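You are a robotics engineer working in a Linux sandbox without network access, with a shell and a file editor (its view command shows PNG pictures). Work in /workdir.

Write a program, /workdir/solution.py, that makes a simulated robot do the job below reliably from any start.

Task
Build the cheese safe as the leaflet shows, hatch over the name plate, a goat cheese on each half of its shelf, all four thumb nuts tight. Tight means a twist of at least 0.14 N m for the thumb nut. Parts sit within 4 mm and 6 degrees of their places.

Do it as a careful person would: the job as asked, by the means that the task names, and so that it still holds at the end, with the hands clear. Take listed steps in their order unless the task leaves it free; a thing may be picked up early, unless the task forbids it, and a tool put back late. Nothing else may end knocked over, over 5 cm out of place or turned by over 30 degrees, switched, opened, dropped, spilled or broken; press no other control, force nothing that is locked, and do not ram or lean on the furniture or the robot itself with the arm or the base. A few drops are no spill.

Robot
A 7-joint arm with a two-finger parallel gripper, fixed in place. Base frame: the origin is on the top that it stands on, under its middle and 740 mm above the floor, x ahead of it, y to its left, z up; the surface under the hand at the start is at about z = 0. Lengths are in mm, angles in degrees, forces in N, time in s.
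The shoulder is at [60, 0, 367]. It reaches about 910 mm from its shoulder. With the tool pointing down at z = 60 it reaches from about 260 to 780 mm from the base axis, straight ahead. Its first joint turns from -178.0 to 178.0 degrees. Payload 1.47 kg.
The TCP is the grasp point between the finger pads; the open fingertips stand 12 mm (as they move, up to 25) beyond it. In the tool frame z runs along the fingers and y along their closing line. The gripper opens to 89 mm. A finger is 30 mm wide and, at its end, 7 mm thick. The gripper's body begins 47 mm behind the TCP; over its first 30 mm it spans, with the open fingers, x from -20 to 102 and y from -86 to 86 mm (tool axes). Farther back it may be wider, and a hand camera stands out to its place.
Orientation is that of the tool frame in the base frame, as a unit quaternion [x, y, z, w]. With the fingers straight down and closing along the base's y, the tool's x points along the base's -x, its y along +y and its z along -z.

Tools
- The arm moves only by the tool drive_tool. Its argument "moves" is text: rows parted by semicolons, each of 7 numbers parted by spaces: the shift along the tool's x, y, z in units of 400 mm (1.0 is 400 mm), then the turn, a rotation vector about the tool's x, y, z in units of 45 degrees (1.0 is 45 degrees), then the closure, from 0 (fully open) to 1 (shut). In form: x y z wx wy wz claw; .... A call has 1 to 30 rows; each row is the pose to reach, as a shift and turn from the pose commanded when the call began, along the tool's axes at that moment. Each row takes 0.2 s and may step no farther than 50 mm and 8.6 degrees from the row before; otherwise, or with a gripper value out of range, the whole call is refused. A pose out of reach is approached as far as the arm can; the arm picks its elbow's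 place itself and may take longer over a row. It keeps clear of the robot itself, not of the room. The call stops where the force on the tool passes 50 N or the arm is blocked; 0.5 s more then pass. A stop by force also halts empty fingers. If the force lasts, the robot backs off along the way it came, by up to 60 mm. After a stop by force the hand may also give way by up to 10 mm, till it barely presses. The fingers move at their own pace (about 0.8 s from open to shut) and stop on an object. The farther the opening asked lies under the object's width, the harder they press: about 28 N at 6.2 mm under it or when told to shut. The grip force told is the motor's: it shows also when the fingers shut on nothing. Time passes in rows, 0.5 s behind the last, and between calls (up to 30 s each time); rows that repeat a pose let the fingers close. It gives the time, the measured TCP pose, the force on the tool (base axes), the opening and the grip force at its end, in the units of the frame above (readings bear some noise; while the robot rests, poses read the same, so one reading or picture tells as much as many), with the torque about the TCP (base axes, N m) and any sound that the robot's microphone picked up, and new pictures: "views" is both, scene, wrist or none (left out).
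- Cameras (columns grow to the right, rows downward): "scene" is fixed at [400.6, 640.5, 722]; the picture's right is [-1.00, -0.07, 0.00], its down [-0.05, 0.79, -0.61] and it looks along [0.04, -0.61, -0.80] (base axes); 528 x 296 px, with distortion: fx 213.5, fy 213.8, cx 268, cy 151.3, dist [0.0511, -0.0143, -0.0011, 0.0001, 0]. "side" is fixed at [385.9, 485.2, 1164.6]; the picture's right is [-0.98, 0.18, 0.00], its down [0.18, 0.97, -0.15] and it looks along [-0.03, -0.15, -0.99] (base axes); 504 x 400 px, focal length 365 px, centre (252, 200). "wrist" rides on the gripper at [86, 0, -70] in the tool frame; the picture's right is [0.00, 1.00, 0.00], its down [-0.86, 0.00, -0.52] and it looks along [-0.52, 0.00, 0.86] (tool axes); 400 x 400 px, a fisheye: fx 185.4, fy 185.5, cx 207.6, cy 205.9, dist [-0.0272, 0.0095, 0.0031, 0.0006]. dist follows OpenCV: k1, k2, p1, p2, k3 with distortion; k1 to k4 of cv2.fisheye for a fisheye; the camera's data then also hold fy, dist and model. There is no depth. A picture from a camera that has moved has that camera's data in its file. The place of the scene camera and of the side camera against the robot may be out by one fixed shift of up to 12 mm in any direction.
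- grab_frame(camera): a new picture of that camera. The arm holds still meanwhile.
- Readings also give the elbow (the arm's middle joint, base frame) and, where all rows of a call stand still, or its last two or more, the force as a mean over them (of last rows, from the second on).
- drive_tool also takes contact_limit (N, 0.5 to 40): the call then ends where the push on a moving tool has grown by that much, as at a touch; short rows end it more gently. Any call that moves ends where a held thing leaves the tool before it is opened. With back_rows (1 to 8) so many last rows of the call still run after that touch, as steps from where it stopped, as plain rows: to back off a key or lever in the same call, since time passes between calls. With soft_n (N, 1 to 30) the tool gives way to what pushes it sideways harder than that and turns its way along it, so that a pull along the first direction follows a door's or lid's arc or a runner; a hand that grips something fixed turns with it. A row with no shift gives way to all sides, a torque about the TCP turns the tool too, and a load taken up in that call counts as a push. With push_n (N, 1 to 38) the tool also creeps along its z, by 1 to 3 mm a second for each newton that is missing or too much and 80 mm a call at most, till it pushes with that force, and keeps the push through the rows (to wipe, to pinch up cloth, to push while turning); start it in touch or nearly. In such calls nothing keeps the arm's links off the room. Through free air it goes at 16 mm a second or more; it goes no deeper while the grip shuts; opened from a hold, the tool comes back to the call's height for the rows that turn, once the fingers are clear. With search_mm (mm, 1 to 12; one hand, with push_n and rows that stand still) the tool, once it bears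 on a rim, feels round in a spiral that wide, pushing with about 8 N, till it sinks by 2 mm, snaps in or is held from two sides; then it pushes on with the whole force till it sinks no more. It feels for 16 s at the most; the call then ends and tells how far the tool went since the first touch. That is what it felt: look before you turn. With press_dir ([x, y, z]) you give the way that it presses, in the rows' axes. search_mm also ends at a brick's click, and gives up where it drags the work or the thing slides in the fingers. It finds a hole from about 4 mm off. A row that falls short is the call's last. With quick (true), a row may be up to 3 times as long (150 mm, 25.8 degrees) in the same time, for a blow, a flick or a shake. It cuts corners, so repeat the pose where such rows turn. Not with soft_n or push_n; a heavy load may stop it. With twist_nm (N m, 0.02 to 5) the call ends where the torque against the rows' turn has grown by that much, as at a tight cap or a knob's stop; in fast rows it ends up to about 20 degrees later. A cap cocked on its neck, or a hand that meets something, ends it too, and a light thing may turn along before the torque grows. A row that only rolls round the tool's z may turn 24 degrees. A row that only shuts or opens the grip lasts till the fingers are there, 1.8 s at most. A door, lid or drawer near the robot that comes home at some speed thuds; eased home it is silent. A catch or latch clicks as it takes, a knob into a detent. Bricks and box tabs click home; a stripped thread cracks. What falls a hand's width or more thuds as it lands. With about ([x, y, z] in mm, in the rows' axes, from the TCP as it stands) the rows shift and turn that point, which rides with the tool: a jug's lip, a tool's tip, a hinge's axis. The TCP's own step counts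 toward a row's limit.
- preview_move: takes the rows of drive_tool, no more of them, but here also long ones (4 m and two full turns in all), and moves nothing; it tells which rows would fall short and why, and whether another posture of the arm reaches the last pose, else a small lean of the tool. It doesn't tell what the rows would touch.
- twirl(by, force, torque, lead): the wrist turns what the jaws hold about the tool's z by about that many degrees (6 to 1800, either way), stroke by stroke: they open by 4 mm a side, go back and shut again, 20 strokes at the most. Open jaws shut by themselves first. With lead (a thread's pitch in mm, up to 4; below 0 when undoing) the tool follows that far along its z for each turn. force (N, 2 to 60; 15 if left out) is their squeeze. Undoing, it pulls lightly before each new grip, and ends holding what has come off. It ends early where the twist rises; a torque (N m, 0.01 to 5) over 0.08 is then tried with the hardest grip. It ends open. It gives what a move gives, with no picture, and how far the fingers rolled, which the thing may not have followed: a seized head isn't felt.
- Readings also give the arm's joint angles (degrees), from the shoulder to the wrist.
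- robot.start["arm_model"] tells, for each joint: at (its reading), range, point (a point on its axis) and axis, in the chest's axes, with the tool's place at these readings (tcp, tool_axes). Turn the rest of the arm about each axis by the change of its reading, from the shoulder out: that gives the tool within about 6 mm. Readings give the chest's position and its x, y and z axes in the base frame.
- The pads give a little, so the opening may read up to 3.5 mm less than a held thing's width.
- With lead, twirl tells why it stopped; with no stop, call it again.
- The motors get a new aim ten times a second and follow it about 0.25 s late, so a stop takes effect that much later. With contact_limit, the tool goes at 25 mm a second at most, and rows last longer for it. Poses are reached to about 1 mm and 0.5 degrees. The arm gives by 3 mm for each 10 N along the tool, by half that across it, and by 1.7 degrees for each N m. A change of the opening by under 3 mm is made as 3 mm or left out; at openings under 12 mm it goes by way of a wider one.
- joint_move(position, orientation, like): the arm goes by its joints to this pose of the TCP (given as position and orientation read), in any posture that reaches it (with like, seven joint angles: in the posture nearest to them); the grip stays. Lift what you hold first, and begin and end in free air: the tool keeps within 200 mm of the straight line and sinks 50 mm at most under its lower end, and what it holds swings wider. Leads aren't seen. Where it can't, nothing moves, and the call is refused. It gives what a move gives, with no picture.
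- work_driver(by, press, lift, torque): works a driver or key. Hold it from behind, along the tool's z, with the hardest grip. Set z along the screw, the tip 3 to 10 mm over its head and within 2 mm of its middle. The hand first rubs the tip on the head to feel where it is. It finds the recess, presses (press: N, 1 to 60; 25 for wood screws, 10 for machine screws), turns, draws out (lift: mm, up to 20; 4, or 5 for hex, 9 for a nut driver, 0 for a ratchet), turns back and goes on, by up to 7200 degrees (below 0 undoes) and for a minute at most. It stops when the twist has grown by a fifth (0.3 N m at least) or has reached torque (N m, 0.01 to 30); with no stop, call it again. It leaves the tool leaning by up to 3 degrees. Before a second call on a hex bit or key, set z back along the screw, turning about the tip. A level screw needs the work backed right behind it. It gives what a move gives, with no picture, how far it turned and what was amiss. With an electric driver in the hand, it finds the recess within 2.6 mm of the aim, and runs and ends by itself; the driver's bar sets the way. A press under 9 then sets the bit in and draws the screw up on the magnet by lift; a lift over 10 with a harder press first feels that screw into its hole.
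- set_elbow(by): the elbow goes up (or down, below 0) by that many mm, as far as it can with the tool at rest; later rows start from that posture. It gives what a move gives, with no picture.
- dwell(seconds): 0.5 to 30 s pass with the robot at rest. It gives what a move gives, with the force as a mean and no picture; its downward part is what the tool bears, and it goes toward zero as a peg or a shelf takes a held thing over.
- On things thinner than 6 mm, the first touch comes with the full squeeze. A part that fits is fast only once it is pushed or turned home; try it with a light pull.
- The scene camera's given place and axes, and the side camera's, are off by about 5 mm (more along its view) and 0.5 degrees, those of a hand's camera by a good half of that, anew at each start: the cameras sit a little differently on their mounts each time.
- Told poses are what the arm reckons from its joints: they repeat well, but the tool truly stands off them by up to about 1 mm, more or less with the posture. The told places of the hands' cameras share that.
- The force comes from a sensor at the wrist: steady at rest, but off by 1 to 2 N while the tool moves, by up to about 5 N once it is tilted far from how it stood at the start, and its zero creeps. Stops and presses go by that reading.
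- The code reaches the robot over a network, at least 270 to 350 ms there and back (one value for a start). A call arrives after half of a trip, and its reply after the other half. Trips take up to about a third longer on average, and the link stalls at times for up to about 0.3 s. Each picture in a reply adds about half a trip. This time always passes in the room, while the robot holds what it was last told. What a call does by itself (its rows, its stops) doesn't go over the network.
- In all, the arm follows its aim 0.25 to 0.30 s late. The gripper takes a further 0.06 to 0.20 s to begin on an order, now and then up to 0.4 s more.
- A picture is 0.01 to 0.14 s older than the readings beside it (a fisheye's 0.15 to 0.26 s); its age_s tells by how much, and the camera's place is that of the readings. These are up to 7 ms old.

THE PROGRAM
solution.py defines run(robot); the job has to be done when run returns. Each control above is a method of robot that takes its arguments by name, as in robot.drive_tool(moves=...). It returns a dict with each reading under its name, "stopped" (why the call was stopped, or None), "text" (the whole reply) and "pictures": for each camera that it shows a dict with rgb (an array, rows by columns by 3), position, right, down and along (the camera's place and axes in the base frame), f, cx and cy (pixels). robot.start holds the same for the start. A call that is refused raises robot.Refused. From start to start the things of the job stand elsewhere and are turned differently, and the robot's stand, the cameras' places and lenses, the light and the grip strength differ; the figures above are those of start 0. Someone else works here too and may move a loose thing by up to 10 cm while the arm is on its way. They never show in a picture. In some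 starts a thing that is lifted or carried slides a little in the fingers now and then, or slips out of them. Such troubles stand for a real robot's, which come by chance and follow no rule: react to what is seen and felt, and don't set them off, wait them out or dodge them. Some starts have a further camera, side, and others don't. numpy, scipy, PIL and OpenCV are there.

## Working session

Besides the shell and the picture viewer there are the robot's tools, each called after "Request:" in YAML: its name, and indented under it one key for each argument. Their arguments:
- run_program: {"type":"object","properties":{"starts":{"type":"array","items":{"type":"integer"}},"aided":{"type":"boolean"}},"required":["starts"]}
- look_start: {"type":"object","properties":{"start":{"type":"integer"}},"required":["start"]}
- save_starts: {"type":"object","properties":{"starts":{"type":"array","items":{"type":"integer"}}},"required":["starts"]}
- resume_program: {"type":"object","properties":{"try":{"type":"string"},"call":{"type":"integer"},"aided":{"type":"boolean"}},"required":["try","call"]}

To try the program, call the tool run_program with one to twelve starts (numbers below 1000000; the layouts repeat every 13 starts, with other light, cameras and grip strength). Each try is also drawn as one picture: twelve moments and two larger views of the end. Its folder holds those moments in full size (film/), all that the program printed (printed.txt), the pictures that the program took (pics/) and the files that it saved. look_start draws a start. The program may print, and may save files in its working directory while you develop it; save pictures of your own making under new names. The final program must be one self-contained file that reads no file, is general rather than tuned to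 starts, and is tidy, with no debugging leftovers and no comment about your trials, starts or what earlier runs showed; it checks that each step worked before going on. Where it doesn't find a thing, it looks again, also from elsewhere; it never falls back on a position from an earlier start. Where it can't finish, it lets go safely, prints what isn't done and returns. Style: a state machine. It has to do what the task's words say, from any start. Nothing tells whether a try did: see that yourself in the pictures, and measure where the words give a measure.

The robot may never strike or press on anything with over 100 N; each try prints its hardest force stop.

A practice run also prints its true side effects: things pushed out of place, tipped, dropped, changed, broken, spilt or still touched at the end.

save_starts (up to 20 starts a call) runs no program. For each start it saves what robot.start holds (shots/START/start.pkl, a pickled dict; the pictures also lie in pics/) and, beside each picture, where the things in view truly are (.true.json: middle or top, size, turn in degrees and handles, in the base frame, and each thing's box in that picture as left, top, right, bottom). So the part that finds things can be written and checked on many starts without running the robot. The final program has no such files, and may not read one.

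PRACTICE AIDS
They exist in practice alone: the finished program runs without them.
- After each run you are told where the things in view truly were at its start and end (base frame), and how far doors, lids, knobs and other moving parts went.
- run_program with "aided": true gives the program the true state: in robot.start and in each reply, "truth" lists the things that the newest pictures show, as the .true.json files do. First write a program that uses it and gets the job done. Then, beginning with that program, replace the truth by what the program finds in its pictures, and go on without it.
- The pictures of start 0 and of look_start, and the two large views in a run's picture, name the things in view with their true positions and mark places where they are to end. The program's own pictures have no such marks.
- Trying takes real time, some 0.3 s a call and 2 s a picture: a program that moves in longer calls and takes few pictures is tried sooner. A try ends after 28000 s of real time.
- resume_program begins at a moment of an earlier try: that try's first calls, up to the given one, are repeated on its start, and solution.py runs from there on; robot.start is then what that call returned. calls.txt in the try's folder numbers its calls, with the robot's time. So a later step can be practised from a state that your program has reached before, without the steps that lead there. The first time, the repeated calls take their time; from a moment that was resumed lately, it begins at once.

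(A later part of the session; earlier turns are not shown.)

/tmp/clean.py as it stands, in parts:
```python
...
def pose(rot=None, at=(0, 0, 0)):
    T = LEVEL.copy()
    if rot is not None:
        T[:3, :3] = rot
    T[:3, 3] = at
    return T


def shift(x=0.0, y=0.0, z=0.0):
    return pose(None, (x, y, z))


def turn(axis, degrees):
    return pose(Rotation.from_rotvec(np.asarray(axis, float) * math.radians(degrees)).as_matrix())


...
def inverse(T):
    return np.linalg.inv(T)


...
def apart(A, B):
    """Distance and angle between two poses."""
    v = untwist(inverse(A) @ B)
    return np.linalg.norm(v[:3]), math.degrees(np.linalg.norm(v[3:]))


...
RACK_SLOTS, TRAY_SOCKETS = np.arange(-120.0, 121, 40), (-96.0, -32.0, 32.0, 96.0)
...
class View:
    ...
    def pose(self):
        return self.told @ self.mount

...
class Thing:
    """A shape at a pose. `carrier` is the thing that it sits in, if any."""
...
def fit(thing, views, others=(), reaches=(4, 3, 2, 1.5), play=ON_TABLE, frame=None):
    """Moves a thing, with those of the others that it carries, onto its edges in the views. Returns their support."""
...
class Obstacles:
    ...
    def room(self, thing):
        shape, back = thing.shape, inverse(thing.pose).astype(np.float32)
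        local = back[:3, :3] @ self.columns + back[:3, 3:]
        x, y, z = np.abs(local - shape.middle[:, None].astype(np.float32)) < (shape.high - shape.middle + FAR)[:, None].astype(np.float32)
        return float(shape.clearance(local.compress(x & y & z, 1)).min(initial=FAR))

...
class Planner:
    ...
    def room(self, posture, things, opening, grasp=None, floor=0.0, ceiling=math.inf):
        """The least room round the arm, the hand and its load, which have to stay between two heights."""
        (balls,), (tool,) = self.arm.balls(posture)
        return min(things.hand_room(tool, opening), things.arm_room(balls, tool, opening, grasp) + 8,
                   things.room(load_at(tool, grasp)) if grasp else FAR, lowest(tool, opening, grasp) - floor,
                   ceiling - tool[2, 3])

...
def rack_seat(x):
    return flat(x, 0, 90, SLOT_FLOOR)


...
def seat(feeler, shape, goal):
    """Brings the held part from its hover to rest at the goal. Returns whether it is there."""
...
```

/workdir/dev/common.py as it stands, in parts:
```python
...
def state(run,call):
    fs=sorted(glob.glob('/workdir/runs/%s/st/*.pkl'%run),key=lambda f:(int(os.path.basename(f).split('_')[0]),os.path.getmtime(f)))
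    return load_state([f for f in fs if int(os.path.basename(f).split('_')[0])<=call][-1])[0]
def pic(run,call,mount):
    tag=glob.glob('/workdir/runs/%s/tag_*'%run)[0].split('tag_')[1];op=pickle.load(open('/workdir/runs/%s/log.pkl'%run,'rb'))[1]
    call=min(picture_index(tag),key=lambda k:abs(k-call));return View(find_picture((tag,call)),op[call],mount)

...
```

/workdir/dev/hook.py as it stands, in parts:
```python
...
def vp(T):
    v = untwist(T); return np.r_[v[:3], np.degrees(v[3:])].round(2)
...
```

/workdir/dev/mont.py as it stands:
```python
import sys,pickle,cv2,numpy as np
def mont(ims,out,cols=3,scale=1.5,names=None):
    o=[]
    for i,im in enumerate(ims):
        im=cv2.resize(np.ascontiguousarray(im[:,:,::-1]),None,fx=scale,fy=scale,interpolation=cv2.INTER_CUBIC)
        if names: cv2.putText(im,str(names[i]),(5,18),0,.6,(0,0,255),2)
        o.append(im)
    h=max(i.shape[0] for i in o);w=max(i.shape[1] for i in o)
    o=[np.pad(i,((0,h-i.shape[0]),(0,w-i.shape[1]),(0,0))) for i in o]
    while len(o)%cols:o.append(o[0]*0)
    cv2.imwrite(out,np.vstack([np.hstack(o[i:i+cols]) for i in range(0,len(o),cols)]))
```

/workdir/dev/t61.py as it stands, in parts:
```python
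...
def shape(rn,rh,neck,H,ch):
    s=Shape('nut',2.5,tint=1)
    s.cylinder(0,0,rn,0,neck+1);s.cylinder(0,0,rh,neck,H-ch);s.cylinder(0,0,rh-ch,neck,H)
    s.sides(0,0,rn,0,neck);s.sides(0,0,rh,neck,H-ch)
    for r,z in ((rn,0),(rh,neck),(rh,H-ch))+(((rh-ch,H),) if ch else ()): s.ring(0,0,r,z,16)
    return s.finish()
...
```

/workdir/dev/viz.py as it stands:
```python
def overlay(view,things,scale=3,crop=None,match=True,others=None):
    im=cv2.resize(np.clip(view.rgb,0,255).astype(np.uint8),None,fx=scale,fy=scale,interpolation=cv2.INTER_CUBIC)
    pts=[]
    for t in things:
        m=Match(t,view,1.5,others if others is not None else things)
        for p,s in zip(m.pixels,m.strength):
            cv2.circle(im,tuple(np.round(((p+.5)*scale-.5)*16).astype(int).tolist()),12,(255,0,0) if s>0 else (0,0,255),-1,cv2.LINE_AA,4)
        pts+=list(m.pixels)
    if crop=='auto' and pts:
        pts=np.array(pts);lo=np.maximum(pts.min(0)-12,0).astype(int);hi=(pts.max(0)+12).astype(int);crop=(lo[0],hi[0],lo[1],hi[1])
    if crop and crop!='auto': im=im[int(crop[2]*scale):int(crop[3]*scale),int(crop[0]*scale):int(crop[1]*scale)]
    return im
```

```bash
cd /workdir; cat src/g_plan.py
```

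```text
# ---------------------------------------------------------------- planning

FAR = 60.0         # room beyond this is not measured
LEAST_ROOM = 2.5   # round the hand on straight moves
ARM_ROOM = 12.0    # round the arm on straight moves
SWING_ROOM = 28.0  # round everything on swings
CRUISE = 205.0     # the height at which straight moves end and swings begin, where the arm can reach it
BACK_OFF = 40.0    # how far the open hand stands behind a grasp
SWEEP = np.array([750, 750, 500, 600, 350, 350, 150])  # the farthest that anything moves for a radian of each joint

# the tool's pose in a thing's frame, the width that the jaws close on, their opening on the way there, its drawbacks,
# and whether it is firm enough to lift the thing
Grasp = namedtuple('Grasp', 'shape tool width opening cost firm', defaults=[True])
# tool poses from a grasp out into free air, the posture at the last of them, their drawbacks, and how cramped the end still is
Way = namedtuple('Way', 'tools posture cost cramped', defaults=[0])
# the ways to a thing's place with the open hand and with the thing
Access = namedtuple('Access', 'grasp place empty loaded cost')
# taking a thing and putting it down at a goal
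Plan = namedtuple('Plan', 'pick put goal cost')


def load_at(tool, grasp):
    return Thing(grasp.shape, tool @ inverse(grasp.tool))


class Obstacles:
    """A cloud of points on the things that a move has to keep clear of."""

    def __init__(self, things):
        points = np.vstack([thing.skin for thing in (STAND, *things)])
        self.tree, self.columns = cKDTree(points), np.ascontiguousarray(points.T, np.float32)
        self.accesses = {}

    def room(self, thing):
        shape, back = thing.shape, inverse(thing.pose).astype(np.float32)
        local = back[:3, :3] @ self.columns + back[:3, 3:]
        x, y, z = np.abs(local - shape.middle[:, None].astype(np.float32)) < (shape.high - shape.middle + FAR)[:, None].astype(np.float32)
        return float(shape.clearance(local.compress(x & y & z, 1)).min(initial=FAR))

    def hand_room(self, tool, opening):
        return min(self.room(hand_at(tool, opening)), lowest(tool, opening))

    def arm_room(self, balls, tool, opening, grasp=None):
        """Room round the arm, and between its upper part and the hand or its load."""
        room = (np.minimum(self.tree.query(balls[4:])[0], balls[4:, 2]) - ARM_RADII[4:]).min()
        upper, radii = balls[:7], ARM_RADII[:7]
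        room = min(room, (np.linalg.norm(balls[-10:, None] - upper[:4], axis=2) - ARM_RADII[-10:, None] - radii[:4]).min())
        for part in [hand_at(tool, opening)] + ([load_at(tool, grasp)] if grasp else []):
            room = min(room, (part.distance(upper) - radii).min())
        return room


def hand_at(tool, opening):
    return Thing(hand_shape(round(opening)), tool)


def lowest(tool, opening, grasp=None):
    """The height of the lowest point of the hand and its load."""
    height = apply(tool, hand_shape(round(opening)).corners)[:, 2].min()
    return min(height, load_at(tool, grasp).skin[:, 2].min()) if grasp else height


class Planner:
    def __init__(self, kinematics):
        self.arm, self.random = kinematics, np.random.default_rng(0)

    def access(self, grasp, place, things):
        """Plans taking a thing from a pose or putting it there; None if the hand or the arm has no room for that."""
        key = (grasp.opening, grasp.tool.tobytes(), place.tobytes())
        if key not in things.accesses:
            things.accesses[key] = self._access(grasp, place, things)
        return things.accesses[key]

    def _access(self, grasp, place, things):
        tool, thing = place @ grasp.tool, Thing(grasp.shape, place)
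        if tool[2, 2] > 0.1 or things.hand_room(tool, grasp.opening) < LEAST_ROOM:
            return None
        backs = [[shift(*direction * BACK_OFF * i / 3) @ tool for i in range(4)]
                 for direction in (-tool[:3, 2], Z)[:1 + (tool[2, 2] > -0.95)]]
        backs = [back for back in backs if all(things.hand_room(T, grasp.opening) > LEAST_ROOM
                                               and hand_at(T, grasp.opening).distance(thing.skin).min() > 1.5 for T in back)]
        lift = backs and self._lift(tool, grasp, things)
        postures = (q for q in (self.arm.postures(tool) if lift else ())
                    if things.arm_room(self.arm.balls(q)[0][0], tool, grasp.opening) > ARM_ROOM)
        for posture in itertools.islice(postures, 5):
            loaded = self.leave(posture, lift, things, grasp.width, grasp)
            for back in backs if loaded else ():
                empty = self.leave(posture, back, things, grasp.opening, left=thing)
                if empty:
                    return Access(grasp, place, empty, loaded, self.arm.strain(posture) + max(empty.cost, loaded.cost))
        return None

    @staticmethod
    def _lift(tool, grasp, things):
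        """Tool poses straight up until the load is free of what it sits in; None if something is over it."""
        tools, allowed = [tool], min(things.room(load_at(tool, grasp)), 3) - 2
        while len(tools) < 12:
            tools.append(shift(z=20) @ tools[-1])
            room = things.room(load_at(tools[-1], grasp))
            if room < allowed or things.hand_room(tools[-1], grasp.width) < LEAST_ROOM:
                return None
            if room > 8:
                return tools
        return None

    def leave(self, posture, first, things, opening, grasp=None, left=None):
        """A way that begins with the given tool poses and goes on into free air, past the thing that was `left`."""
        outward, ways = unit((first[-1][:3, 3] - SHOULDER) * (1, 1, 0)), []
        courses = [[direction] * 14 for direction in (Z, Z + 0.6 * outward, Z - 0.6 * outward, -first[-1][:3, 2], Z + 1.5 * outward)]
        courses += [[outward + 0.15 * Z] * n + [Z + 0.3 * outward] * (15 - n) for n in (3, 5)]  # from under something
        for detour, course in enumerate(courses):
            tools = first + [shift(*offset) @ first[-1] for offset in np.cumsum(20 * unit(np.array(course)), 0)]
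            postures, good = self.arm.solve(np.array(tools), np.tile(posture, (len(tools), 1)), 25, tidy=False)
            good[1:] &= np.abs(np.diff(postures, axis=0)).max(1) < 15
            tightest, arm_tightest, cramped = FAR, FAR, math.inf
            for i, (tool, balls) in enumerate(zip(tools, self.arm.balls(postures)[0])):
                room = things.hand_room(tool, opening)
                if i >= len(first) - 1:
                    room = min(room, things.room(load_at(tool, grasp)) if grasp else FAR,
                               hand_at(tool, opening).distance(left.skin).min() if left else FAR)
                tightest, arm_tightest = min(tightest, room), min(arm_tightest, things.arm_room(balls, tool, opening, grasp))
                if not good[i] or tightest < LEAST_ROOM or arm_tightest < ARM_ROOM:
                    break
                if i >= len(first) - 1 and room > 0.6 * SWING_ROOM:
                    cramped = max(0, CRUISE - lowest(tool, opening, grasp)) / 100 + max(0, SWING_ROOM + 4 - room) / 6
                    cost = 0.3 * detour + cramped + 3 * max(0, 1 - tightest / 8) + 2 * max(0, 1 - arm_tightest / 35)
                    ways.append(Way(tools[:i + 1], postures[i], cost, cramped))
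                    if not cramped:
                        break
            if cramped < 0.8 or i < len(first):
                break
        return min(ways, key=lambda way: way.cost + way.cramped, default=None)

    def room(self, posture, things, opening, grasp=None, floor=0.0, ceiling=math.inf):
        """The least room round the arm, the hand and its load, which have to stay between two heights."""
        (balls,), (tool,) = self.arm.balls(posture)
        return min(things.hand_room(tool, opening), things.arm_room(balls, tool, opening, grasp) + 8,
                   things.room(load_at(tool, grasp)) if grasp else FAR, lowest(tool, opening, grasp) - floor,
                   ceiling - tool[2, 3])

    def suits(self, posture, things, opening, grasp=None):
        """Whether a posture is an easy one to swing to and from."""
        return self.room(posture, things, opening, grasp) > SWING_ROOM - 4 and self.arm.agility(posture) > 0.04

    def swing(self, start, goal, things, opening, grasp=None):
        """Postures from one to the other, between which the joints may turn evenly (two random trees that meet); or None."""
        heights = [lowest(tool, opening, grasp) for tool in self.arm.chain([start, goal])[0]]
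        room = functools.partial(self.room, things=things, opening=opening, grasp=grasp,
                                 floor=max(min(heights) - 2 * SWING_ROOM, 0), ceiling=max(max(heights) + 250, 650))
        ends = [(q, room(q) - 3) for q in (start, goal)]

        def length(a, b):
            return np.abs(np.radians(b - a)) @ SWEEP + 1

        def advance(a, b):
            """The farthest posture on the way from a to b that is reached freely."""
            gone, last = 0, a
            while gone < length(a, b):
                q = a + (b - a) * gone / length(a, b)
                spare = room(q) - min(SWING_ROOM, *(free + 0.03 * length(q, end) for end, free in ends))
                spare = min(spare, 600 * self.arm.agility(q) - min(SWING_ROOM, *(0.07 * length(q, end) - 12 for end, _ in ends)))
                if spare < 0:
                    return last
                gone, last = gone + spare + 15, q
            return b

        def aim(own, other, attempt):
            """Mostly on the way to the other tree and a little higher; later also near a branch, or with the arm stretched out."""
            spread = np.array([12, 10, 10, 12, 12, 15, 25]) * min(0.5 + attempt / 25, 3)
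            q = own[0][0] + (other[0][0] - own[0][0]) * self.random.uniform() ** 2 + (0, -10, 0, 0, 0, 0, 0)
            if attempt > 30 and attempt % 3 == 1:
                q, spread = own[self.random.integers(len(own))][-1], spread / 3
            elif attempt > 30 and attempt % 3 == 2:
                q[[1, 3]], spread = (5, 105), spread / 2
            return np.clip(self.random.normal(q, spread), self.arm.low + 8, self.arm.high - 8) if attempt else start

        def grow(tree, toward):
            path = min(tree, key=lambda path: length(path[-1], toward))
            reached = advance(path[-1], toward)
            if reached is not path[-1]:
                tree.append(path + [reached])
            return path + [reached]

        trees = [[start]], [[goal]]
        for attempt in range(1200):
            order = -1 if attempt % 2 else 1
            own, other = trees[::order]
            out = grow(own, aim(own, other, attempt))
            back = grow(other, out[-1])
            if back[-1] is out[-1]:
                path, short = (out + back[-2::-1])[::order], [start]
                while len(path) > 1:
                    path = path[next((i for i in range(len(path) - 1, 1, -1) if advance(path[0], path[i]) is path[i]), 1):]
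                    short.append(path[0])
                return short
        return None

    def viewpoint(self, target, things, opening, posture, least_height, suits, grasp=None):
        """A posture near the given one in which the camera sees the target from close by, from a place that suits."""
        tiers = itertools.product((0, 20, -20, 40, -40, 60), (0, 50, 100, 170))
        for lean, farther in sorted(tiers, key=lambda tier: abs(tier[0]) * 2 + tier[1]):
            back = min(max(110, (least_height - target[2]) / math.cos(math.radians(lean))), 260) + farther
            tools = [downward(target, yaw, lean) @ shift(z=-back) for yaw in range(0, 360, 30)]
            tools = [tool for tool in tools if things.hand_room(tool, opening) > SWING_ROOM
                     and lowest(tool, opening, grasp) > least_height - 40 and suits(apply(tool, CAMERA[:3, 3]))]
            options = [q for tool in tools for q in self.arm.postures(tool)[:2]]
            options.sort(key=lambda q: self.arm.strain(q) + np.abs(np.radians(q - posture)) @ SWEEP / 500)
            for option in options:
                if self.suits(option, things, opening, grasp):
                    return option
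        return None

    def free_roll(self, posture, things, opening, sign):
        """How far the hand can roll that way about its own axis."""
        postures = posture + np.outer(sign * np.arange(5, 360, 5), np.eye(7)[6])
        free = (self.arm.low[6] + 7 < q[6] < self.arm.high[6] - 7 and things.hand_room(tool, opening) > 4
                and things.arm_room(balls, tool, opening) > ARM_ROOM for q, balls, tool in zip(postures, *self.arm.balls(postures)))
        return 5 * len(list(itertools.takewhile(bool, free)))

    def carry(self, thing, grasps, goals, things, patience, useful=lambda goal: True):
        """The best plan that takes the thing with one of the grasps and puts it at one of the useful goals."""
        best = None
        for grasp in sorted(grasps, key=lambda grasp: grasp.cost):
            if best and grasp.cost > best.cost - patience:
                break
            pick = (any(things.hand_room(goal.place @ grasp.tool, grasp.opening) > LEAST_ROOM for goal in goals)
                    and self.access(grasp, thing.pose, things))
            for goal in goals if pick else ():
                if best and grasp.cost + pick.cost > best.cost - patience:
                    break
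                put = self.access(grasp, goal.place, things)
                if put and (not best or grasp.cost + pick.cost + put.cost < best.cost) and useful(goal):
                    best = Plan(pick, put, goal, grasp.cost + pick.cost + put.cost)
        return best


# ---------------------------------------------------------------- grasps

def grasps_from_above(shape, spots, yaws, leans, width, opening, cost=lambda tool: 0.0):
    tools = [(downward(spot, yaw, lean), lean) for spot in spots for yaw in yaws for lean in leans]
    return [Grasp(shape, tool, width, opening, abs(lean) / 15 + cost(tool)) for tool, lean in tools]


def by_tips(x, z, yaw, lean, width):
    """The tool pose with the fingertips over (x, 0), their lowest corner at the height z."""
    return downward((x, 0, z + 15.5 * abs(math.sin(math.radians(lean)))), yaw, lean) @ shift(z=-fingertip(width))


@functools.cache
def fitting_grasps(shape):
    """The grasps with which a part can be put in its place."""
    if shape is POST:
        return grasps_from_above(POST, [(0, 0, 135)], range(0, 360, 90), range(-50, 51, 10), 30, 48)
    if shape is NUT:
        return grasps_from_above(NUT, [(0, 0, 32)], range(0, 360, 30), [0], 19, 34)
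    if shape is CHEESE:
        return [Grasp(CHEESE, by_tips(0, z, yaw, lean, 50), 50, opening, abs(lean) / 15 + z / 8 + (opening < 60))
                for z, opening in ((6, 64), (11, 58)) for yaw in range(0, 360, 30) for lean in (0, 12, -12, 25, -25)]
    if shape is SHELF:
        return grasps_from_above(SHELF, [(0, y, 38) for y in (-20, 0, 20)], (90, -90), range(-50, 51, 10), 12, 28,
                                 lambda tool: abs(tool[1, 3]) / 30)
    if shape is ROOF:
        return grasps_from_above(ROOF, [(0, 0, 40)], (0, 180), range(-40, 41, 10), 14, 32)
    half, top, grasps = shape.high[0], shape.high[2], []
    for x, up, lean in itertools.product(range(-21, int(0.55 * half), 7), (5, 10), range(-24, 31, 6)):
        cost = abs(lean) / 20 + abs(x) / 35 + (up - 5) / 6
        grasps += [Grasp(shape, mirror @ downward((x, 0, top + up), 0, lean), 8, 22, cost) for mirror in shape.mirrors]
    return grasps


def resting_frame(thing):
    """A frame at the middle of a post or a nut, in its own axes: z is up, and x along it if it lies."""
    axis = thing.pose[:3, 2]
    if upright(thing):
        frame = flat(*thing.middle[:2], 0, thing.middle[2])
    elif thing.shape is POST:
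        up = max((side * thing.pose[:3, i] for side in (1, -1) for i in (0, 1)), key=lambda normal: normal[2])
        frame = pose(np.c_[axis, np.cross(up, axis), up], thing.middle)
    else:
        frame = flat(*thing.middle[:2], bearing(axis), max(thing.middle[2], NUT_RADIUS))
    return inverse(thing.pose) @ frame


def moving_grasps(thing):
    """The grasps with which a thing can be taken as it rests, to be put down elsewhere or in another attitude."""
    shape, leans = thing.shape, (0, 20, -20, 35, -35, 45, -45, 55, -55, 70, -70)
    if shape is SHELF:
        return fitting_grasps(SHELF) + [Grasp(SHELF, flat(0, 0, yaw) @ by_tips(-lean / 12, SHELF_PLATE + 2.5, 0, lean, 80), 80, 89, 1 + abs(lean) / 15)
                                        for yaw in (0, 180) for lean in range(-44, 45, 4)]
    if shape in (LONG_SCREEN, SHORT_SCREEN):
        half, top = shape.high[0], shape.high[2]
        return fitting_grasps(shape) + [
            Grasp(shape, downward((side * (half + out), 0, top - 4), yaw, side * lean * (1 if yaw else -1)), 8, 20, abs(lean - 42) / 20)
            for side in (1, -1) for yaw in (0, 180) for lean, out in ((30, 5), (37, -1), (45, -4), (55, -4), (65, -4))]
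    if shape not in (POST, NUT):
        return fitting_grasps(shape)
    if shape is POST and upright(thing):
        return grasps_from_above(POST, [(0, 0, 130)], range(0, 360, 90), leans, 30, 48)
    width, frame = 2 * shape.high[0], resting_frame(thing)
    if upright(thing):  # leaning fingers have to reach past the nut's axis
        return [Grasp(NUT, frame @ turn(Z, yaw) @ by_tips(6.5 * math.sin(math.radians(lean)), z, 0, lean, width), width, width + 16, abs(lean) / 60)
                for z in ((-4, -11.3) if thing.pose[2, 2] > 0 else (-11.3,)) for yaw in range(0, 360, 30) for lean in leans]
    if shape is POST:
        spots = [(x, -10, yaw, width, spare) for x in (-50, -25, 0, 25, 50) for yaw in (0, 180) for spare in (16, 7)]
    else:
        spots = [(x, -6.8, yaw, width, 14) for x in (-1, 2) for yaw in (0, 180)] + [(0, -6.8, yaw, NUT_HEIGHT, 14) for yaw in (90, -90)]
    return [Grasp(shape, frame @ by_tips(x, z, yaw, lean, across), across, across + spare, abs(lean) / 60 + (across > width) + (spare < 10))
            for (x, z, yaw, across, spare), lean in itertools.product(spots, leans)]


def dragging_grasps(thing):
    """Grasps of a lying post or nut that need less room, by as much of its sides as the fingertips can get."""
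    frame, grasps = resting_frame(thing), []
    if thing.shape is POST:
        length, half, least, width, opening, yaws = 72, 14.5, 30, 30, 37, [0]
        spots = itertools.product((0, 25, -25, 50, -50, 62, -62, 70, -70, 76, -76), (-5, 0, 5, 10.8), (0, 20, -20, 35, -35, 45, -45))
    else:
        length, half, least, width, opening, yaws = 7, 6.5, 70, 25, 46, range(0, 180, 15)
        spots = itertools.product((0, 6, -6, 12, -12), [-6.8], range(-60, 61, 10))
    sides = np.array(list(itertools.product(np.arange(-length, length + 1), [0], np.arange(-half, half + 1))))
    for x, z, lean in spots:
        across, _, along = apply(inverse(by_tips(x, z, 0, lean, width)), sides).T
        area = np.sum((np.abs(across) < 15) & (along < fingertip(width)))
        if area > least:
            grasps += [Grasp(thing.shape, frame @ turn(Z, yaw) @ by_tips(x, z, flip, sign * lean, width), width, opening, 150 / area, False)
                       for yaw in yaws for flip, sign in ((0, 1), (180, -1))]
    return grasps


def cornered_grasps(thing):
    """Further grasps of a lying post or nut, for where there is little room. The jaws turn a nut square as they shut."""
    if thing.shape not in (POST, NUT) or upright(thing):
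        return []
    frame = resting_frame(thing)
    if thing.shape is POST:
        return [Grasp(POST, frame @ by_tips(x, z, yaw, lean, 30), 30, 38, abs(x) / 60 + (z + 10) / 7)
                for x in range(-66, 67, 3) for z in (-10, -3) for yaw in (0, 180) for lean in (0, 10, -10, 20, -20)]
    return [Grasp(NUT, frame @ by_tips(0, -6.8, yaw + askew, lean, across), across, across + 14, abs(askew) / 10)
            for yaw, across in ((0, 19), (90, NUT_HEIGHT), (180, 19), (270, NUT_HEIGHT))
            for askew in (0, 7, -7, 14, -14) for lean in range(-40, 41, 5)]
```

```bash
cd /workdir; sed -n '150,335p' src/d_vision.py; sed -n '95,211p' src/e_find.py
```

```text
    def distance(self, points):
        return self.shape.distance(apply(inverse(self.pose), points))

    def gap(self, other):
        """The room between two things, below zero where they run into one another."""
        between = np.linalg.norm(self.middle - other.middle) - self.shape.radius - other.shape.radius
        return between if between > 60 else min(self.distance(other.skin).min(), other.distance(self.skin).min())


class Match:
    """The edges of a thing's model, each paired with the likeliest edge across it in one view."""

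    def __init__(self, thing, view, reach, others=()):
        shape, T = thing.shape, thing.pose
        eye = apply(inverse(T), view.eye)
        local = shape.edges(eye)
        world = apply(T, local)
        pixels = view.project(world)
        index = np.flatnonzero(view.shows(pixels))
        index = index[~shape.hides(eye, local[index])]
        index = index[view.open_to(world[index], [other for other in others if other is not thing])]
        along = view.project(world[index] + shape.tangents[index] @ T[:3, :3].T * 0.1) - pixels[index]
        span = np.linalg.norm(along, axis=1) * 10 * shape.spans[index]
        inside = shape.inner_side(eye, local[index], shape.tangents[index]) if shape.tint else np.ones(len(index))
        keep = (span > 0.8) & (inside != 0)
        index, along, span, inside = index[keep], unit(along[keep]), span[keep], inside[keep]
        self.view, self.local, self.pixels = view, local[index], pixels[index]
        self.normal = along[:, ::-1] * (1, -1) * inside[:, None]
        self.count, self.share, self.telling = len(index), np.minimum(span, 5) / 5, shape.telling[index]
        if not self.count:
            self.offset = self.weight = self.strength = np.zeros(0)
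            return
        self._search(shape.tint, along, span, reach)
        ids = shape.ids[index]
        gap = self.pixels[None] - self.pixels[:, None]
        across = np.abs((gap * self.normal[:, None]).sum(2))
        crowded = ((np.abs((gap * along[:, None]).sum(2)) < np.maximum(span, 2)[None] * 0.6)
                   & (np.abs(along @ along.T) > 0.9) & (ids[None] != ids[:, None]))
        doubt = (crowded * across * np.exp(-0.5 * (across / 1.6) ** 2)).max(1)
        self.weight = self.share * (self.strength > 0) / (0.2 ** 2 + (0.9 / np.maximum(self.strength, 1)) ** 2 + doubt ** 2)
        self.weight /= 1 + EDGE_BIAS ** 2 * np.bincount(ids, self.weight)[ids]

    def _search(self, tint, along, span, reach):
        view = self.view
        steps = np.arange(-math.ceil(2 * reach) - 3, math.ceil(2 * reach) + 4) * 0.5
        spread = np.clip(span / 2, 0.6, 2.5)[:, None] * np.linspace(-1, 1, 5)
        grid = (self.pixels[:, None, None] + self.normal[:, None, None] * steps[:, None, None]
                + along[:, None, None] * spread[:, None, :, None])
        if tint:
            strip = view.sample(grid, getattr(view, tint)).mean(2)
            slope = np.maximum(strip[:, 3:] - strip[:, :-3], 0) / 1.5
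            strength = slope / (0.012 + 0.003 * view.grain)
        else:
            strip = view.sample(grid).mean(2)
            slope = np.linalg.norm(strip[:, 3:] - strip[:, :-3], axis=2) / 1.5
            strength = slope / (0.7 * view.grain + 0.008 * (strip[:, 3:] + strip[:, :-3]).mean(2))
        before, middle, after, strength, steps = slope[:, :-2], slope[:, 1:-1], slope[:, 2:], strength[:, 1:-1], steps[1:-4] + 0.75
        peaks = (middle >= before) & (middle > after) & view.shows(self.pixels[:, None] + self.normal[:, None] * steps[:, None])
        merit = peaks * np.sqrt(np.minimum(strength, 12)) * (strength > 1) * np.exp(-0.5 * (steps / (0.6 * reach)) ** 2)
        best = np.arange(self.count), merit.argmax(1)
        bend = np.minimum(before[best] - 2 * middle[best] + after[best], -1e-6)
        self.offset = steps[best[1]] + np.clip(0.25 * (before[best] - after[best]) / bend, -0.25, 0.25)
        self.strength = np.where(merit[best] > 0, strength[best], 0)

    def agreement(self, tolerance):
        """For each visible edge point: how well a clear edge of the picture lies on it."""
        return self.share * np.clip(self.strength / 2 - 0.5, 0, 1) * np.exp(-0.5 * (self.offset / tolerance) ** 2)

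    def rates(self, T, seat=LEVEL):
        """Errors in pixels with the thing at T @ seat, and how they change with a twist of T and with one of the camera."""
        to_camera, local = inverse(self.view.pose) @ T, apply(seat, self.local)
        point = apply(to_camera, local)
        pixels = self.view.pixels(point)
        rate = np.stack([((self.view.pixels(point + 0.01 * axis) - pixels) * self.normal).sum(1) * 100 for axis in np.eye(3)], 1)
        own = rate @ to_camera[:3, :3]
        error = self.offset - ((pixels - self.pixels) * self.normal).sum(1)
        return error, np.c_[own, np.cross(local, own)], -np.c_[rate, np.cross(point, rate)]


def stiffness(T, shifts, turns, frame=None):
    """Information matrix for a twist of the pose T, from its play along and about the axes of `frame` (level ones, if left out)."""
    seen = inverse(pose(None, T[:3, 3]) if frame is None else frame) @ T
    R = seen[:3, :3]
    change = np.block([[R, np.cross(seen[:3, 3], R.T).T], [0 * R, R]]) / np.r_[shifts, np.radians(turns)][:, None]
    return change.T @ change


ON_TABLE = ((30, 30, 0.4), (0.1, 0.1, 20))
MEASURED = ((2, 2, 0.7), (0.15, 0.15, 0.7))
SEATED = ((1.5, 1, 0.5), (1, 0.3, 1))


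def fit(thing, views, others=(), reaches=(4, 3, 2, 1.5), play=ON_TABLE, frame=None):
    """Moves a thing, with those of the others that it carries, onto its edges in the views. Returns their support."""
    prior, info = thing.pose, stiffness(thing.pose, *play, frame)
    seats = [(part, inverse(thing.pose) @ part.pose) for part in with_riders(thing, others)]
    for reach in reaches:
        matches = [(match, seat) for part, seat in seats for view in views if (match := Match(part, view, reach, others)).count]
        for scale in (0.6, 0.4, 0.3):
            A, b = info.copy(), -info @ untwist(inverse(prior) @ thing.pose)
            for match, seat in matches:
                error, rate, _ = match.rates(thing.pose, seat)
                weight = match.weight / (1 + (error / (scale * reach)) ** 2) ** 2
                A += rate.T @ (rate * weight[:, None])
                b += rate.T @ (weight * error)
            thing.pose = thing.pose @ twist(np.linalg.solve(A, b))
        for part, seat in seats:
            part.pose = thing.pose @ seat
    return support(thing, views, others)


def with_riders(thing, others):
    return [thing] + [other for other in others if other.carrier is thing]


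def support(thing, views, others=(), tolerance=0.8):
    """The share of a thing's visible edges that the views bear out."""
    tolerance += 0.5 * bool(thing.shape.tint)
    matches = [Match(part, view, 1.5 * tolerance + 0.3, others) for part in with_riders(thing, others) for view in views]
    sums = sum((np.c_[m.agreement(tolerance), m.share].T @ np.c_[np.ones(m.count), m.telling] for m in matches), np.zeros((2, 2)))
    every, telling = sums[0] / (sums[1] + 4)
    return float(min(every, telling + 0.15))


def open_hand_shape():
    """The edges of the fully open hand that the wrist camera sees."""
    s = Shape('open hand', 2)
    for a, b, step in (((-13.54, 44.26, 8), (-13.53, 44.15, -22), 2), ((-11, 44.55, 10.28), (9.99, 44.46, 10.15), 2),
                       ((14.52, 47.81, 10.83), (14.55, 51.21, 10.85), 1), ((16.04, 51.26, 9.52), (16.24, 51.24, -2.48), 2),
                       ((12.27, 55.12, -7.94), (12.04, 55.37, -24.93), 2), ((25.34, 2, -47.46), (24.94, 28, -47.59), 2),
                       ((25.04, 47.46, -56), (24.65, 48.71, -62.93), 1), ((25.38, 37.15, -48.62), (24.71, 43.83, -51), 1)):
        for side in (1, -1):
            s.line(np.multiply(a, (1, side, 1)), np.multiply(b, (1, side, 1)), step)
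    return s


def calibrate(views, things=()):
    """Fits the camera's mount to the open hand, which stands still in all views, and to things that rest on the table."""
    mount, steady = views[0].mount, copy.copy(views[0])
    steady.rgb, steady.usable, steady.grain = np.mean([view.rgb for view in views], 0), np.ones_like(steady.usable), 1.0
    hand = Thing(open_hand_shape(), steady.tool)

    def agreement(guess, tolerance):
        mount[:] = guess
        return Match(hand, steady, tolerance + 1).agreement(tolerance).sum()

    def refined(guess):
        mount[:] = guess
        for reach in (3, 3, 2, 2, 1.5, 1.5, 1.5):
            adjust_mount(hand, steady, views, things, reach)
        return mount.copy()

    guesses = [mount.copy()]
    if not things:
        offsets = itertools.product(np.arange(-4.5, 5, 1.5), np.arange(-6, 7, 1.5), np.arange(-14, 15, 2))
        guesses = sorted((shift(*offset) for offset in offsets), key=lambda guess: -agreement(guess, 1.5))[:16]
    mount[:] = max(map(refined, guesses), key=lambda guess: agreement(guess, 0.4))
    for view in views:
        view.mask()


def adjust_mount(hand, steady, views, things, reach):
    """One step of the joint fit of the mount and the things' poses."""
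    mount, play, n = steady.mount, np.r_[2, 2, 5, np.radians([0.3] * 3)], 6 + 6 * len(things)
    A, b = np.zeros((n, n)), np.zeros(n)
    A[:6, :6], b[:6] = np.diag(1 / play ** 2), -untwist(mount) / play ** 2
    sightings = [(hand, steady, np.arange(6), 1)]
    for i, thing in enumerate(things):
        own, info = np.arange(6) + 6 + 6 * i, stiffness(thing.pose, (30, 30, 1), (0.25, 0.25, 20))
        A[np.ix_(own, own)] += info
        b[own] -= info @ untwist(inverse(flat(*thing.pose[:2, 3], bearing(thing.pose[:3, 0]))) @ thing.pose)
        sightings += [(thing, view, np.r_[0:6, own], 0.05) for view in nearest_views(views, thing.middle, 8)]
    for thing, view, unknowns, trust in sightings:
        match = Match(thing, view, reach, () if thing is hand else things)
        if match.count:
            error, rate, camera_rate = match.rates(thing.pose)
            J = np.c_[camera_rate, rate][:, :len(unknowns)]
            weight = trust * match.weight / (1 + (error / (0.45 * reach)) ** 2) ** 2
            A[np.ix_(unknowns, unknowns)] += J.T @ (J * weight[:, None])
            b[unknowns] += J.T @ (weight * error)
    step = np.linalg.solve(A, b).reshape(-1, 6)
    mount[:] = mount @ twist(step[0])
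    for thing, change in zip(things, step[1:]):
        thing.pose = thing.pose @ twist(change)




def spot_shape(colour, inside, outside, z):
    s = Shape('spot', 1)
    s.paint(colour, oval(inside, inside, z, 6), oval(outside, outside, z))
    return s


def post_top_shape():
    """The bright end of a post round its dark bore."""
    s = block_shape('post top', 15, 15, POST_HEIGHT, 5)
    s.paint('bright', oval(9, 9, POST_HEIGHT), np.vstack([oval(0, 0, POST_HEIGHT), oval(27, 27, POST_HEIGHT, 6)]))
    return s


# for each kind of thing: what to search with, how that rests, the heights of its edges, its period in yaw, and how the thing rests
SEARCHES = {
    BASE: [(BASE, LEVEL, [DECK], 180, LEVEL)],
    ROOF: [(ROOF, LEVEL, [10, 43], 360, LEVEL)],
    SHELF: [(SHELF, LEVEL, [8, 33], 360, LEVEL)],
    RACK: [(FULL_RACK, LEVEL, [RACK_TOP, 72, 180], 360, LEVEL)],
    TRAY: [(TRAY, LEVEL, [TRAY_TOP], 180, LEVEL)],
    BOARD: [(BOARD, LEVEL, [8], 180, LEVEL)],
    LEAFLET: [(LEAFLET, LEANING_BACK, [5, 267], 360, LEVEL)],
    POST: [(post_top_shape(), shift(z=z), [POST_HEIGHT + z], 90, LEVEL) for z in (0, SLOT_FLOOR, DECK)]
    + [(PLAIN_POST, lying(POST, z + 15), [z + 30], 180, LEVEL) for z in (0, DECK)] + [(PLAIN_POST, lying(POST, 32, 82), [38, 47, 56], 360, LEVEL)],
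    LONG_SCREEN: [(LONG_SCREEN, LEVEL, [SCREEN_HEIGHT], 180, LEVEL)],
    SHORT_SCREEN: [(SHORT_SCREEN, LEVEL, [SCREEN_HEIGHT], 180, LEVEL)],
    CHEESE: [(spot_shape('cheese', 14, 38, 30), LEVEL, [], 1, shift(z=4))],
    NUT: [(spot_shape('brass', 4, 24, z + 12), LEVEL, [], 1, lying(NUT, z + NUT_RADIUS)) for z in (0, ROOF_TOP)],
}


def variants(thing):
    """The poses that a coarse search cannot tell from the thing's."""
    shape, T = thing.shape, thing.pose
    if shape is POST:
        return [T @ turn(Z, a) for a in range(0, 360, 90)]
    if shape in (ROOF, SHELF):
        return [T, T @ turn(Z, 180)]
    if shape is NUT:
        x, y, z = thing.middle
        z -= NUT_HEIGHT / 2 if upright(thing) else NUT_RADIUS
        ground = flat(x, y, 0, z if z > 5 else 0)
        return ([ground @ turn(Z, yaw) @ lying(NUT, NUT_RADIUS) for yaw in range(0, 360, 30)]
                + [ground @ lying(NUT, NUT_HEIGHT / 2, tilt) for tilt in (0, 180)])
    return [T]


def turned_to_grooves(post, views, others):
    """An upright post's pose, turned by quarter turns until its grooves are where the views show darker or lighter stripes."""
    across, marks = np.r_[-9.5, -8.3, np.linspace(-4.6, 4.6, 9), 8.3, 9.5], np.zeros(4)
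    strips = [([(12.9, POST_HEIGHT)], Z, 1)] + [([(15, z + i) for i in range(0, 25, 4)], X, 0.3) for z in range(10, 120, 25)]
    for side, view, (rows, normal, trust) in itertools.product(range(4), views, strips):
        T = post.pose @ turn(Z, 90 * side)
        points = apply(T, [(x, y, z) for x, z in rows for y in across])
        ray, pixels = view.eye - points.mean(0), view.project(points)
        if unit(ray) @ T[:3, :3] @ normal > 0.25 and view.shows(pixels).all() and view.open_to(points, others).all():
            shade = np.log(view.sample(pixels).sum(1) + 20).reshape(len(rows), -1).mean(0)
            plain = np.interp(across, (-9, 9), (shade[:2].mean(), shade[-2:].mean()))
            contrast = np.abs(shade - plain)[2:-2].max() - 0.5 * abs(plain[0] - plain[-1])
            marks[side] += trust * min(1, (170 / np.linalg.norm(ray)) ** 2) * np.clip(contrast / 0.11 - 1, -1, 1)
    note('grooves', marks)
    return post.pose @ turn(Z, 90 * np.argmax(marks + np.roll(marks, -1) + (0.1, 0, 0, 0)))


def turned_to_bore(nut, views):
    """A standing nut's pose, turned over if the views say so: its neck shows a dark bore, its head is closed."""
    top, votes = nut.middle + NUT_HEIGHT / 2 * Z, 0
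    for view in views:
        bore, rim = (view.project(top + np.vstack([oval(r, r, 0, 10) for r in radii])) for radii in ((0.7, 2), (5.5,)))
        if view.shows(rim).all():
            shade = view.sample(bore)[:, 0].min() / np.median(view.sample(rim)[:, 0])
            votes += -1 if shade < 0.65 else shade > 0.85 and math.dist(view.eye, top) < 260
    return nut.pose @ about(NUT.middle, turn(X, 180)) if votes * nut.pose[2, 2] < 0 else nut.pose


def settle(thing, views, others, reaches=(4, 3, 2, 1.5)):
    """Fits a thing that rests on the table or on something low, with the play that this leaves it."""
    shape = thing.shape
    if shape is CHEESE:
        return fit(thing, views, others, reaches, ((20, 20, 4), (10, 10, 0.01)))
    if shape in (POST, NUT) and not upright(thing):
        play = ((15, 15, 4), (2, 5, 20)) if shape is POST else ((15, 15, 0.5), (0.01, 1, 20))
        return fit(thing, views, others, reaches, play, pose(turn(Z, bearing(thing.pose[:3, 2]))[:3, :3], thing.middle))
    return fit(thing, views, others, reaches, ((15, 15, 0.5), (0.1, 0.1, 0.01)) if shape is NUT else ((20, 20, 2), (0.4, 0.4, 20)))


def rested(thing, others):
    """The thing, raised if it is over the cheese board."""
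    over = any(other.shape is BOARD and other.distance(thing.middle * (1, 1, 0)) < 0.1 for other in others)
    return Thing(thing.shape, shift(z=BOARD.high[2] - thing.skin[:, 2].min()) @ thing.pose) if over else thing


def borne(thing, others):
    """Whether a thing is as low as the table or the things that lie flat on it, or else is on the base or the roof."""
    foot = thing.skin[:, 2].min()
    return foot < 20 or any(other.shape in (BASE, ROOF) and other.distance(np.r_[thing.middle[:2], foot - 4]) < 1 for other in others)


def collide(thing, other):
    return other.distance(thing.middle) < 0 or thing.gap(other) < -7.5


def search(shape, maps, others, count):
    """The likeliest things of a kind that the maps show where nothing else is, each with its score."""
    def plausible(thing):
        return ((shape is LEAFLET or math.dist(thing.middle[:2], SHOULDER[:2]) < REACH) and borne(thing, others)
                and (not len(shape.unpainted) or maps.paint_score(thing) > 0.06) and not any(collide(thing, other) for other in others))

    found = []
    for pattern, rest, heights, period, final in SEARCHES.get(shape, ()):
        guesses = ((score, rested(Thing(shape, peak.pose @ final), others)) for score, peak in maps.peaks(pattern, rest, heights, 400, period))
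        found += itertools.islice((guess for guess in guesses if plausible(guess[1])), count)
    return sorted(found, key=lambda pair: -pair[0])
```

```bash
cd /workdir; cat > dev/t100.py <<'E'
exec(open('/workdir/dev/common.py').read())
run='032_start120'
b=state(run,625); th=b.thing; print(th.shape.name, vp(th.pose))
rack=th.carrier; seat=rack.pose@rack_seat(RACK_SLOTS[[i for i,x in enumerate(RACK_SLOTS) if apart(rack.pose@rack_seat(x),th.pose)[0]<10][0]])
for calls in ((614,616,619),(621,625),(629,),(594,600)):
    V=[pic(run,c,b.arm.mount) for c in calls]
    out=[]
    for l,r in ((0,0),(22,22),(0,22),(22,0),(11,11),(0,11),(11,0),(11,22),(22,11)):
        t=Thing(th.shape,seat@shift(z=(l+r)/2)@turn(Y,math.degrees((l-r)/2/78)),rack)
        oth=[o for o in b.room.things if o is not th]
        s=fit(t,V,oth,(4,3,2,1.5),((3,1,3),(3,2,1)),t.pose)
        out.append((round(s,2),(l,r),np.round(vp(inverse(seat)@t.pose),1).tolist()))
    print(calls); [print('  ',o) for o in sorted(out,reverse=True)[:5]]
E
python dev/t100.py; grep -n "stopped\|grasp:\|gauge" runs/032_start114/trace.txt | cut -c1-160 | head -40
```

```text
long screen [ 264.79  398.74    6.67    0.04   -0.24 -139.1 ]
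(614, 616, 619)
   (0.84, (11, 0), [-7.3, 0.5, 10.0, 0.7, 7.8, 0.0])
   (0.82, (11, 11), [-7.1, 0.6, 9.9, 0.8, 7.5, 0.0])
   (0.75, (22, 0), [0.6, 0.1, 9.0, 0.3, 8.7, 0.1])
   (0.62, (0, 0), [-3.6, -0.2, 5.2, 0.7, 3.1, 0.2])
   (0.61, (22, 22), [-0.2, -0.5, 20.4, -0.7, -0.2, 0.3])
(621, 625)
   (0.72, (22, 0), [-2.6, 0.1, 10.4, 0.5, 8.4, -0.1])
   (0.45, (22, 11), [-2.0, -0.7, 17.1, -0.3, 2.8, -0.2])
   (0.45, (0, 0), [-2.6, -0.2, 3.4, 0.2, 1.9, -0.1])
   (0.42, (11, 0), [-4.0, -0.5, 5.3, -0.3, 3.4, -0.3])
   (0.4, (22, 22), [-1.3, -0.5, 17.8, -0.4, 1.7, -0.4])
(629,)
   (0.83, (22, 11), [-1.8, -0.3, 16.7, 0.1, 4.2, -0.2])
   (0.83, (11, 0), [-0.6, -0.1, 8.7, 0.3, 5.8, -0.1])
   (0.82, (22, 0), [-2.2, -0.2, 12.4, 0.2, 8.1, -0.1])
   (0.8, (11, 11), [-1.6, -0.5, 11.3, -0.1, -0.0, -0.2])
   (0.78, (11, 22), [-0.0, -0.6, 16.5, -0.1, -3.4, -0.3])
(594, 600)
   (0.89, (0, 0), [-0.3, 0.5, -0.5, 0.2, -0.1, -0.0])
   (0.53, (11, 11), [-0.0, -0.1, 9.9, -1.5, 0.4, 0.2])
   (0.48, (0, 11), [2.9, 0.5, 3.6, -0.1, -3.3, 0.6])
   (0.46, (11, 0), [-3.4, 0.2, 3.4, -1.2, 3.9, -0.8])
   (0.4, (22, 22), [-0.2, 0.6, 18.9, 0.3, 0.5, 0.2])
133:  [409] gauge (0.65 -0 0.91 0 -0.6 0)
151:  [530] gauge (-0.29 0 0.82 0 0.27 0)
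169:  [651] gauge (0.39 0 0.61 0 -0.36 -0)
261:  [958] gauge (4.33 0 -12.8 0 -4.17 -0)
267:gauge: the panel does not touch where it should
273:gauge: the panel does not touch where it should
279:gauge: the panel does not touch where it should
298:  [1299] gauge (0.93 -0 -1.3 0 -0.93 -0)
316:  [1412] gauge (0.34 -0 0.64 -0 -0.34 -0)
346:  [1587] gauge (0.58 -0 0.44 -0 -0.58 0)
362:grasp: the roof is not where it was
425:  [1881] stopped twirl the twist at the wrist rose to the torque asked for
427:  [1883] stopped twirl the twist at the wrist rose to the torque asked for
473:  [2041] stopped twirl the twist at the wrist rose to the torque asked for
475:  [2043] stopped twirl the twist at the wrist rose to the torque asked for
510:  [2163] stopped twirl the twist at the wrist rose to the torque asked for
513:  [2167] stopped twirl the twist at the wrist rose to the torque asked for
561:  [2333] stopped twirl the twist at the wrist rose to the torque asked for
564:  [2337] stopped twirl the twist at the wrist rose to the torque asked for
580:  [2406] gauge (0.49 0 -1.8 -0 -0.17 0)
```

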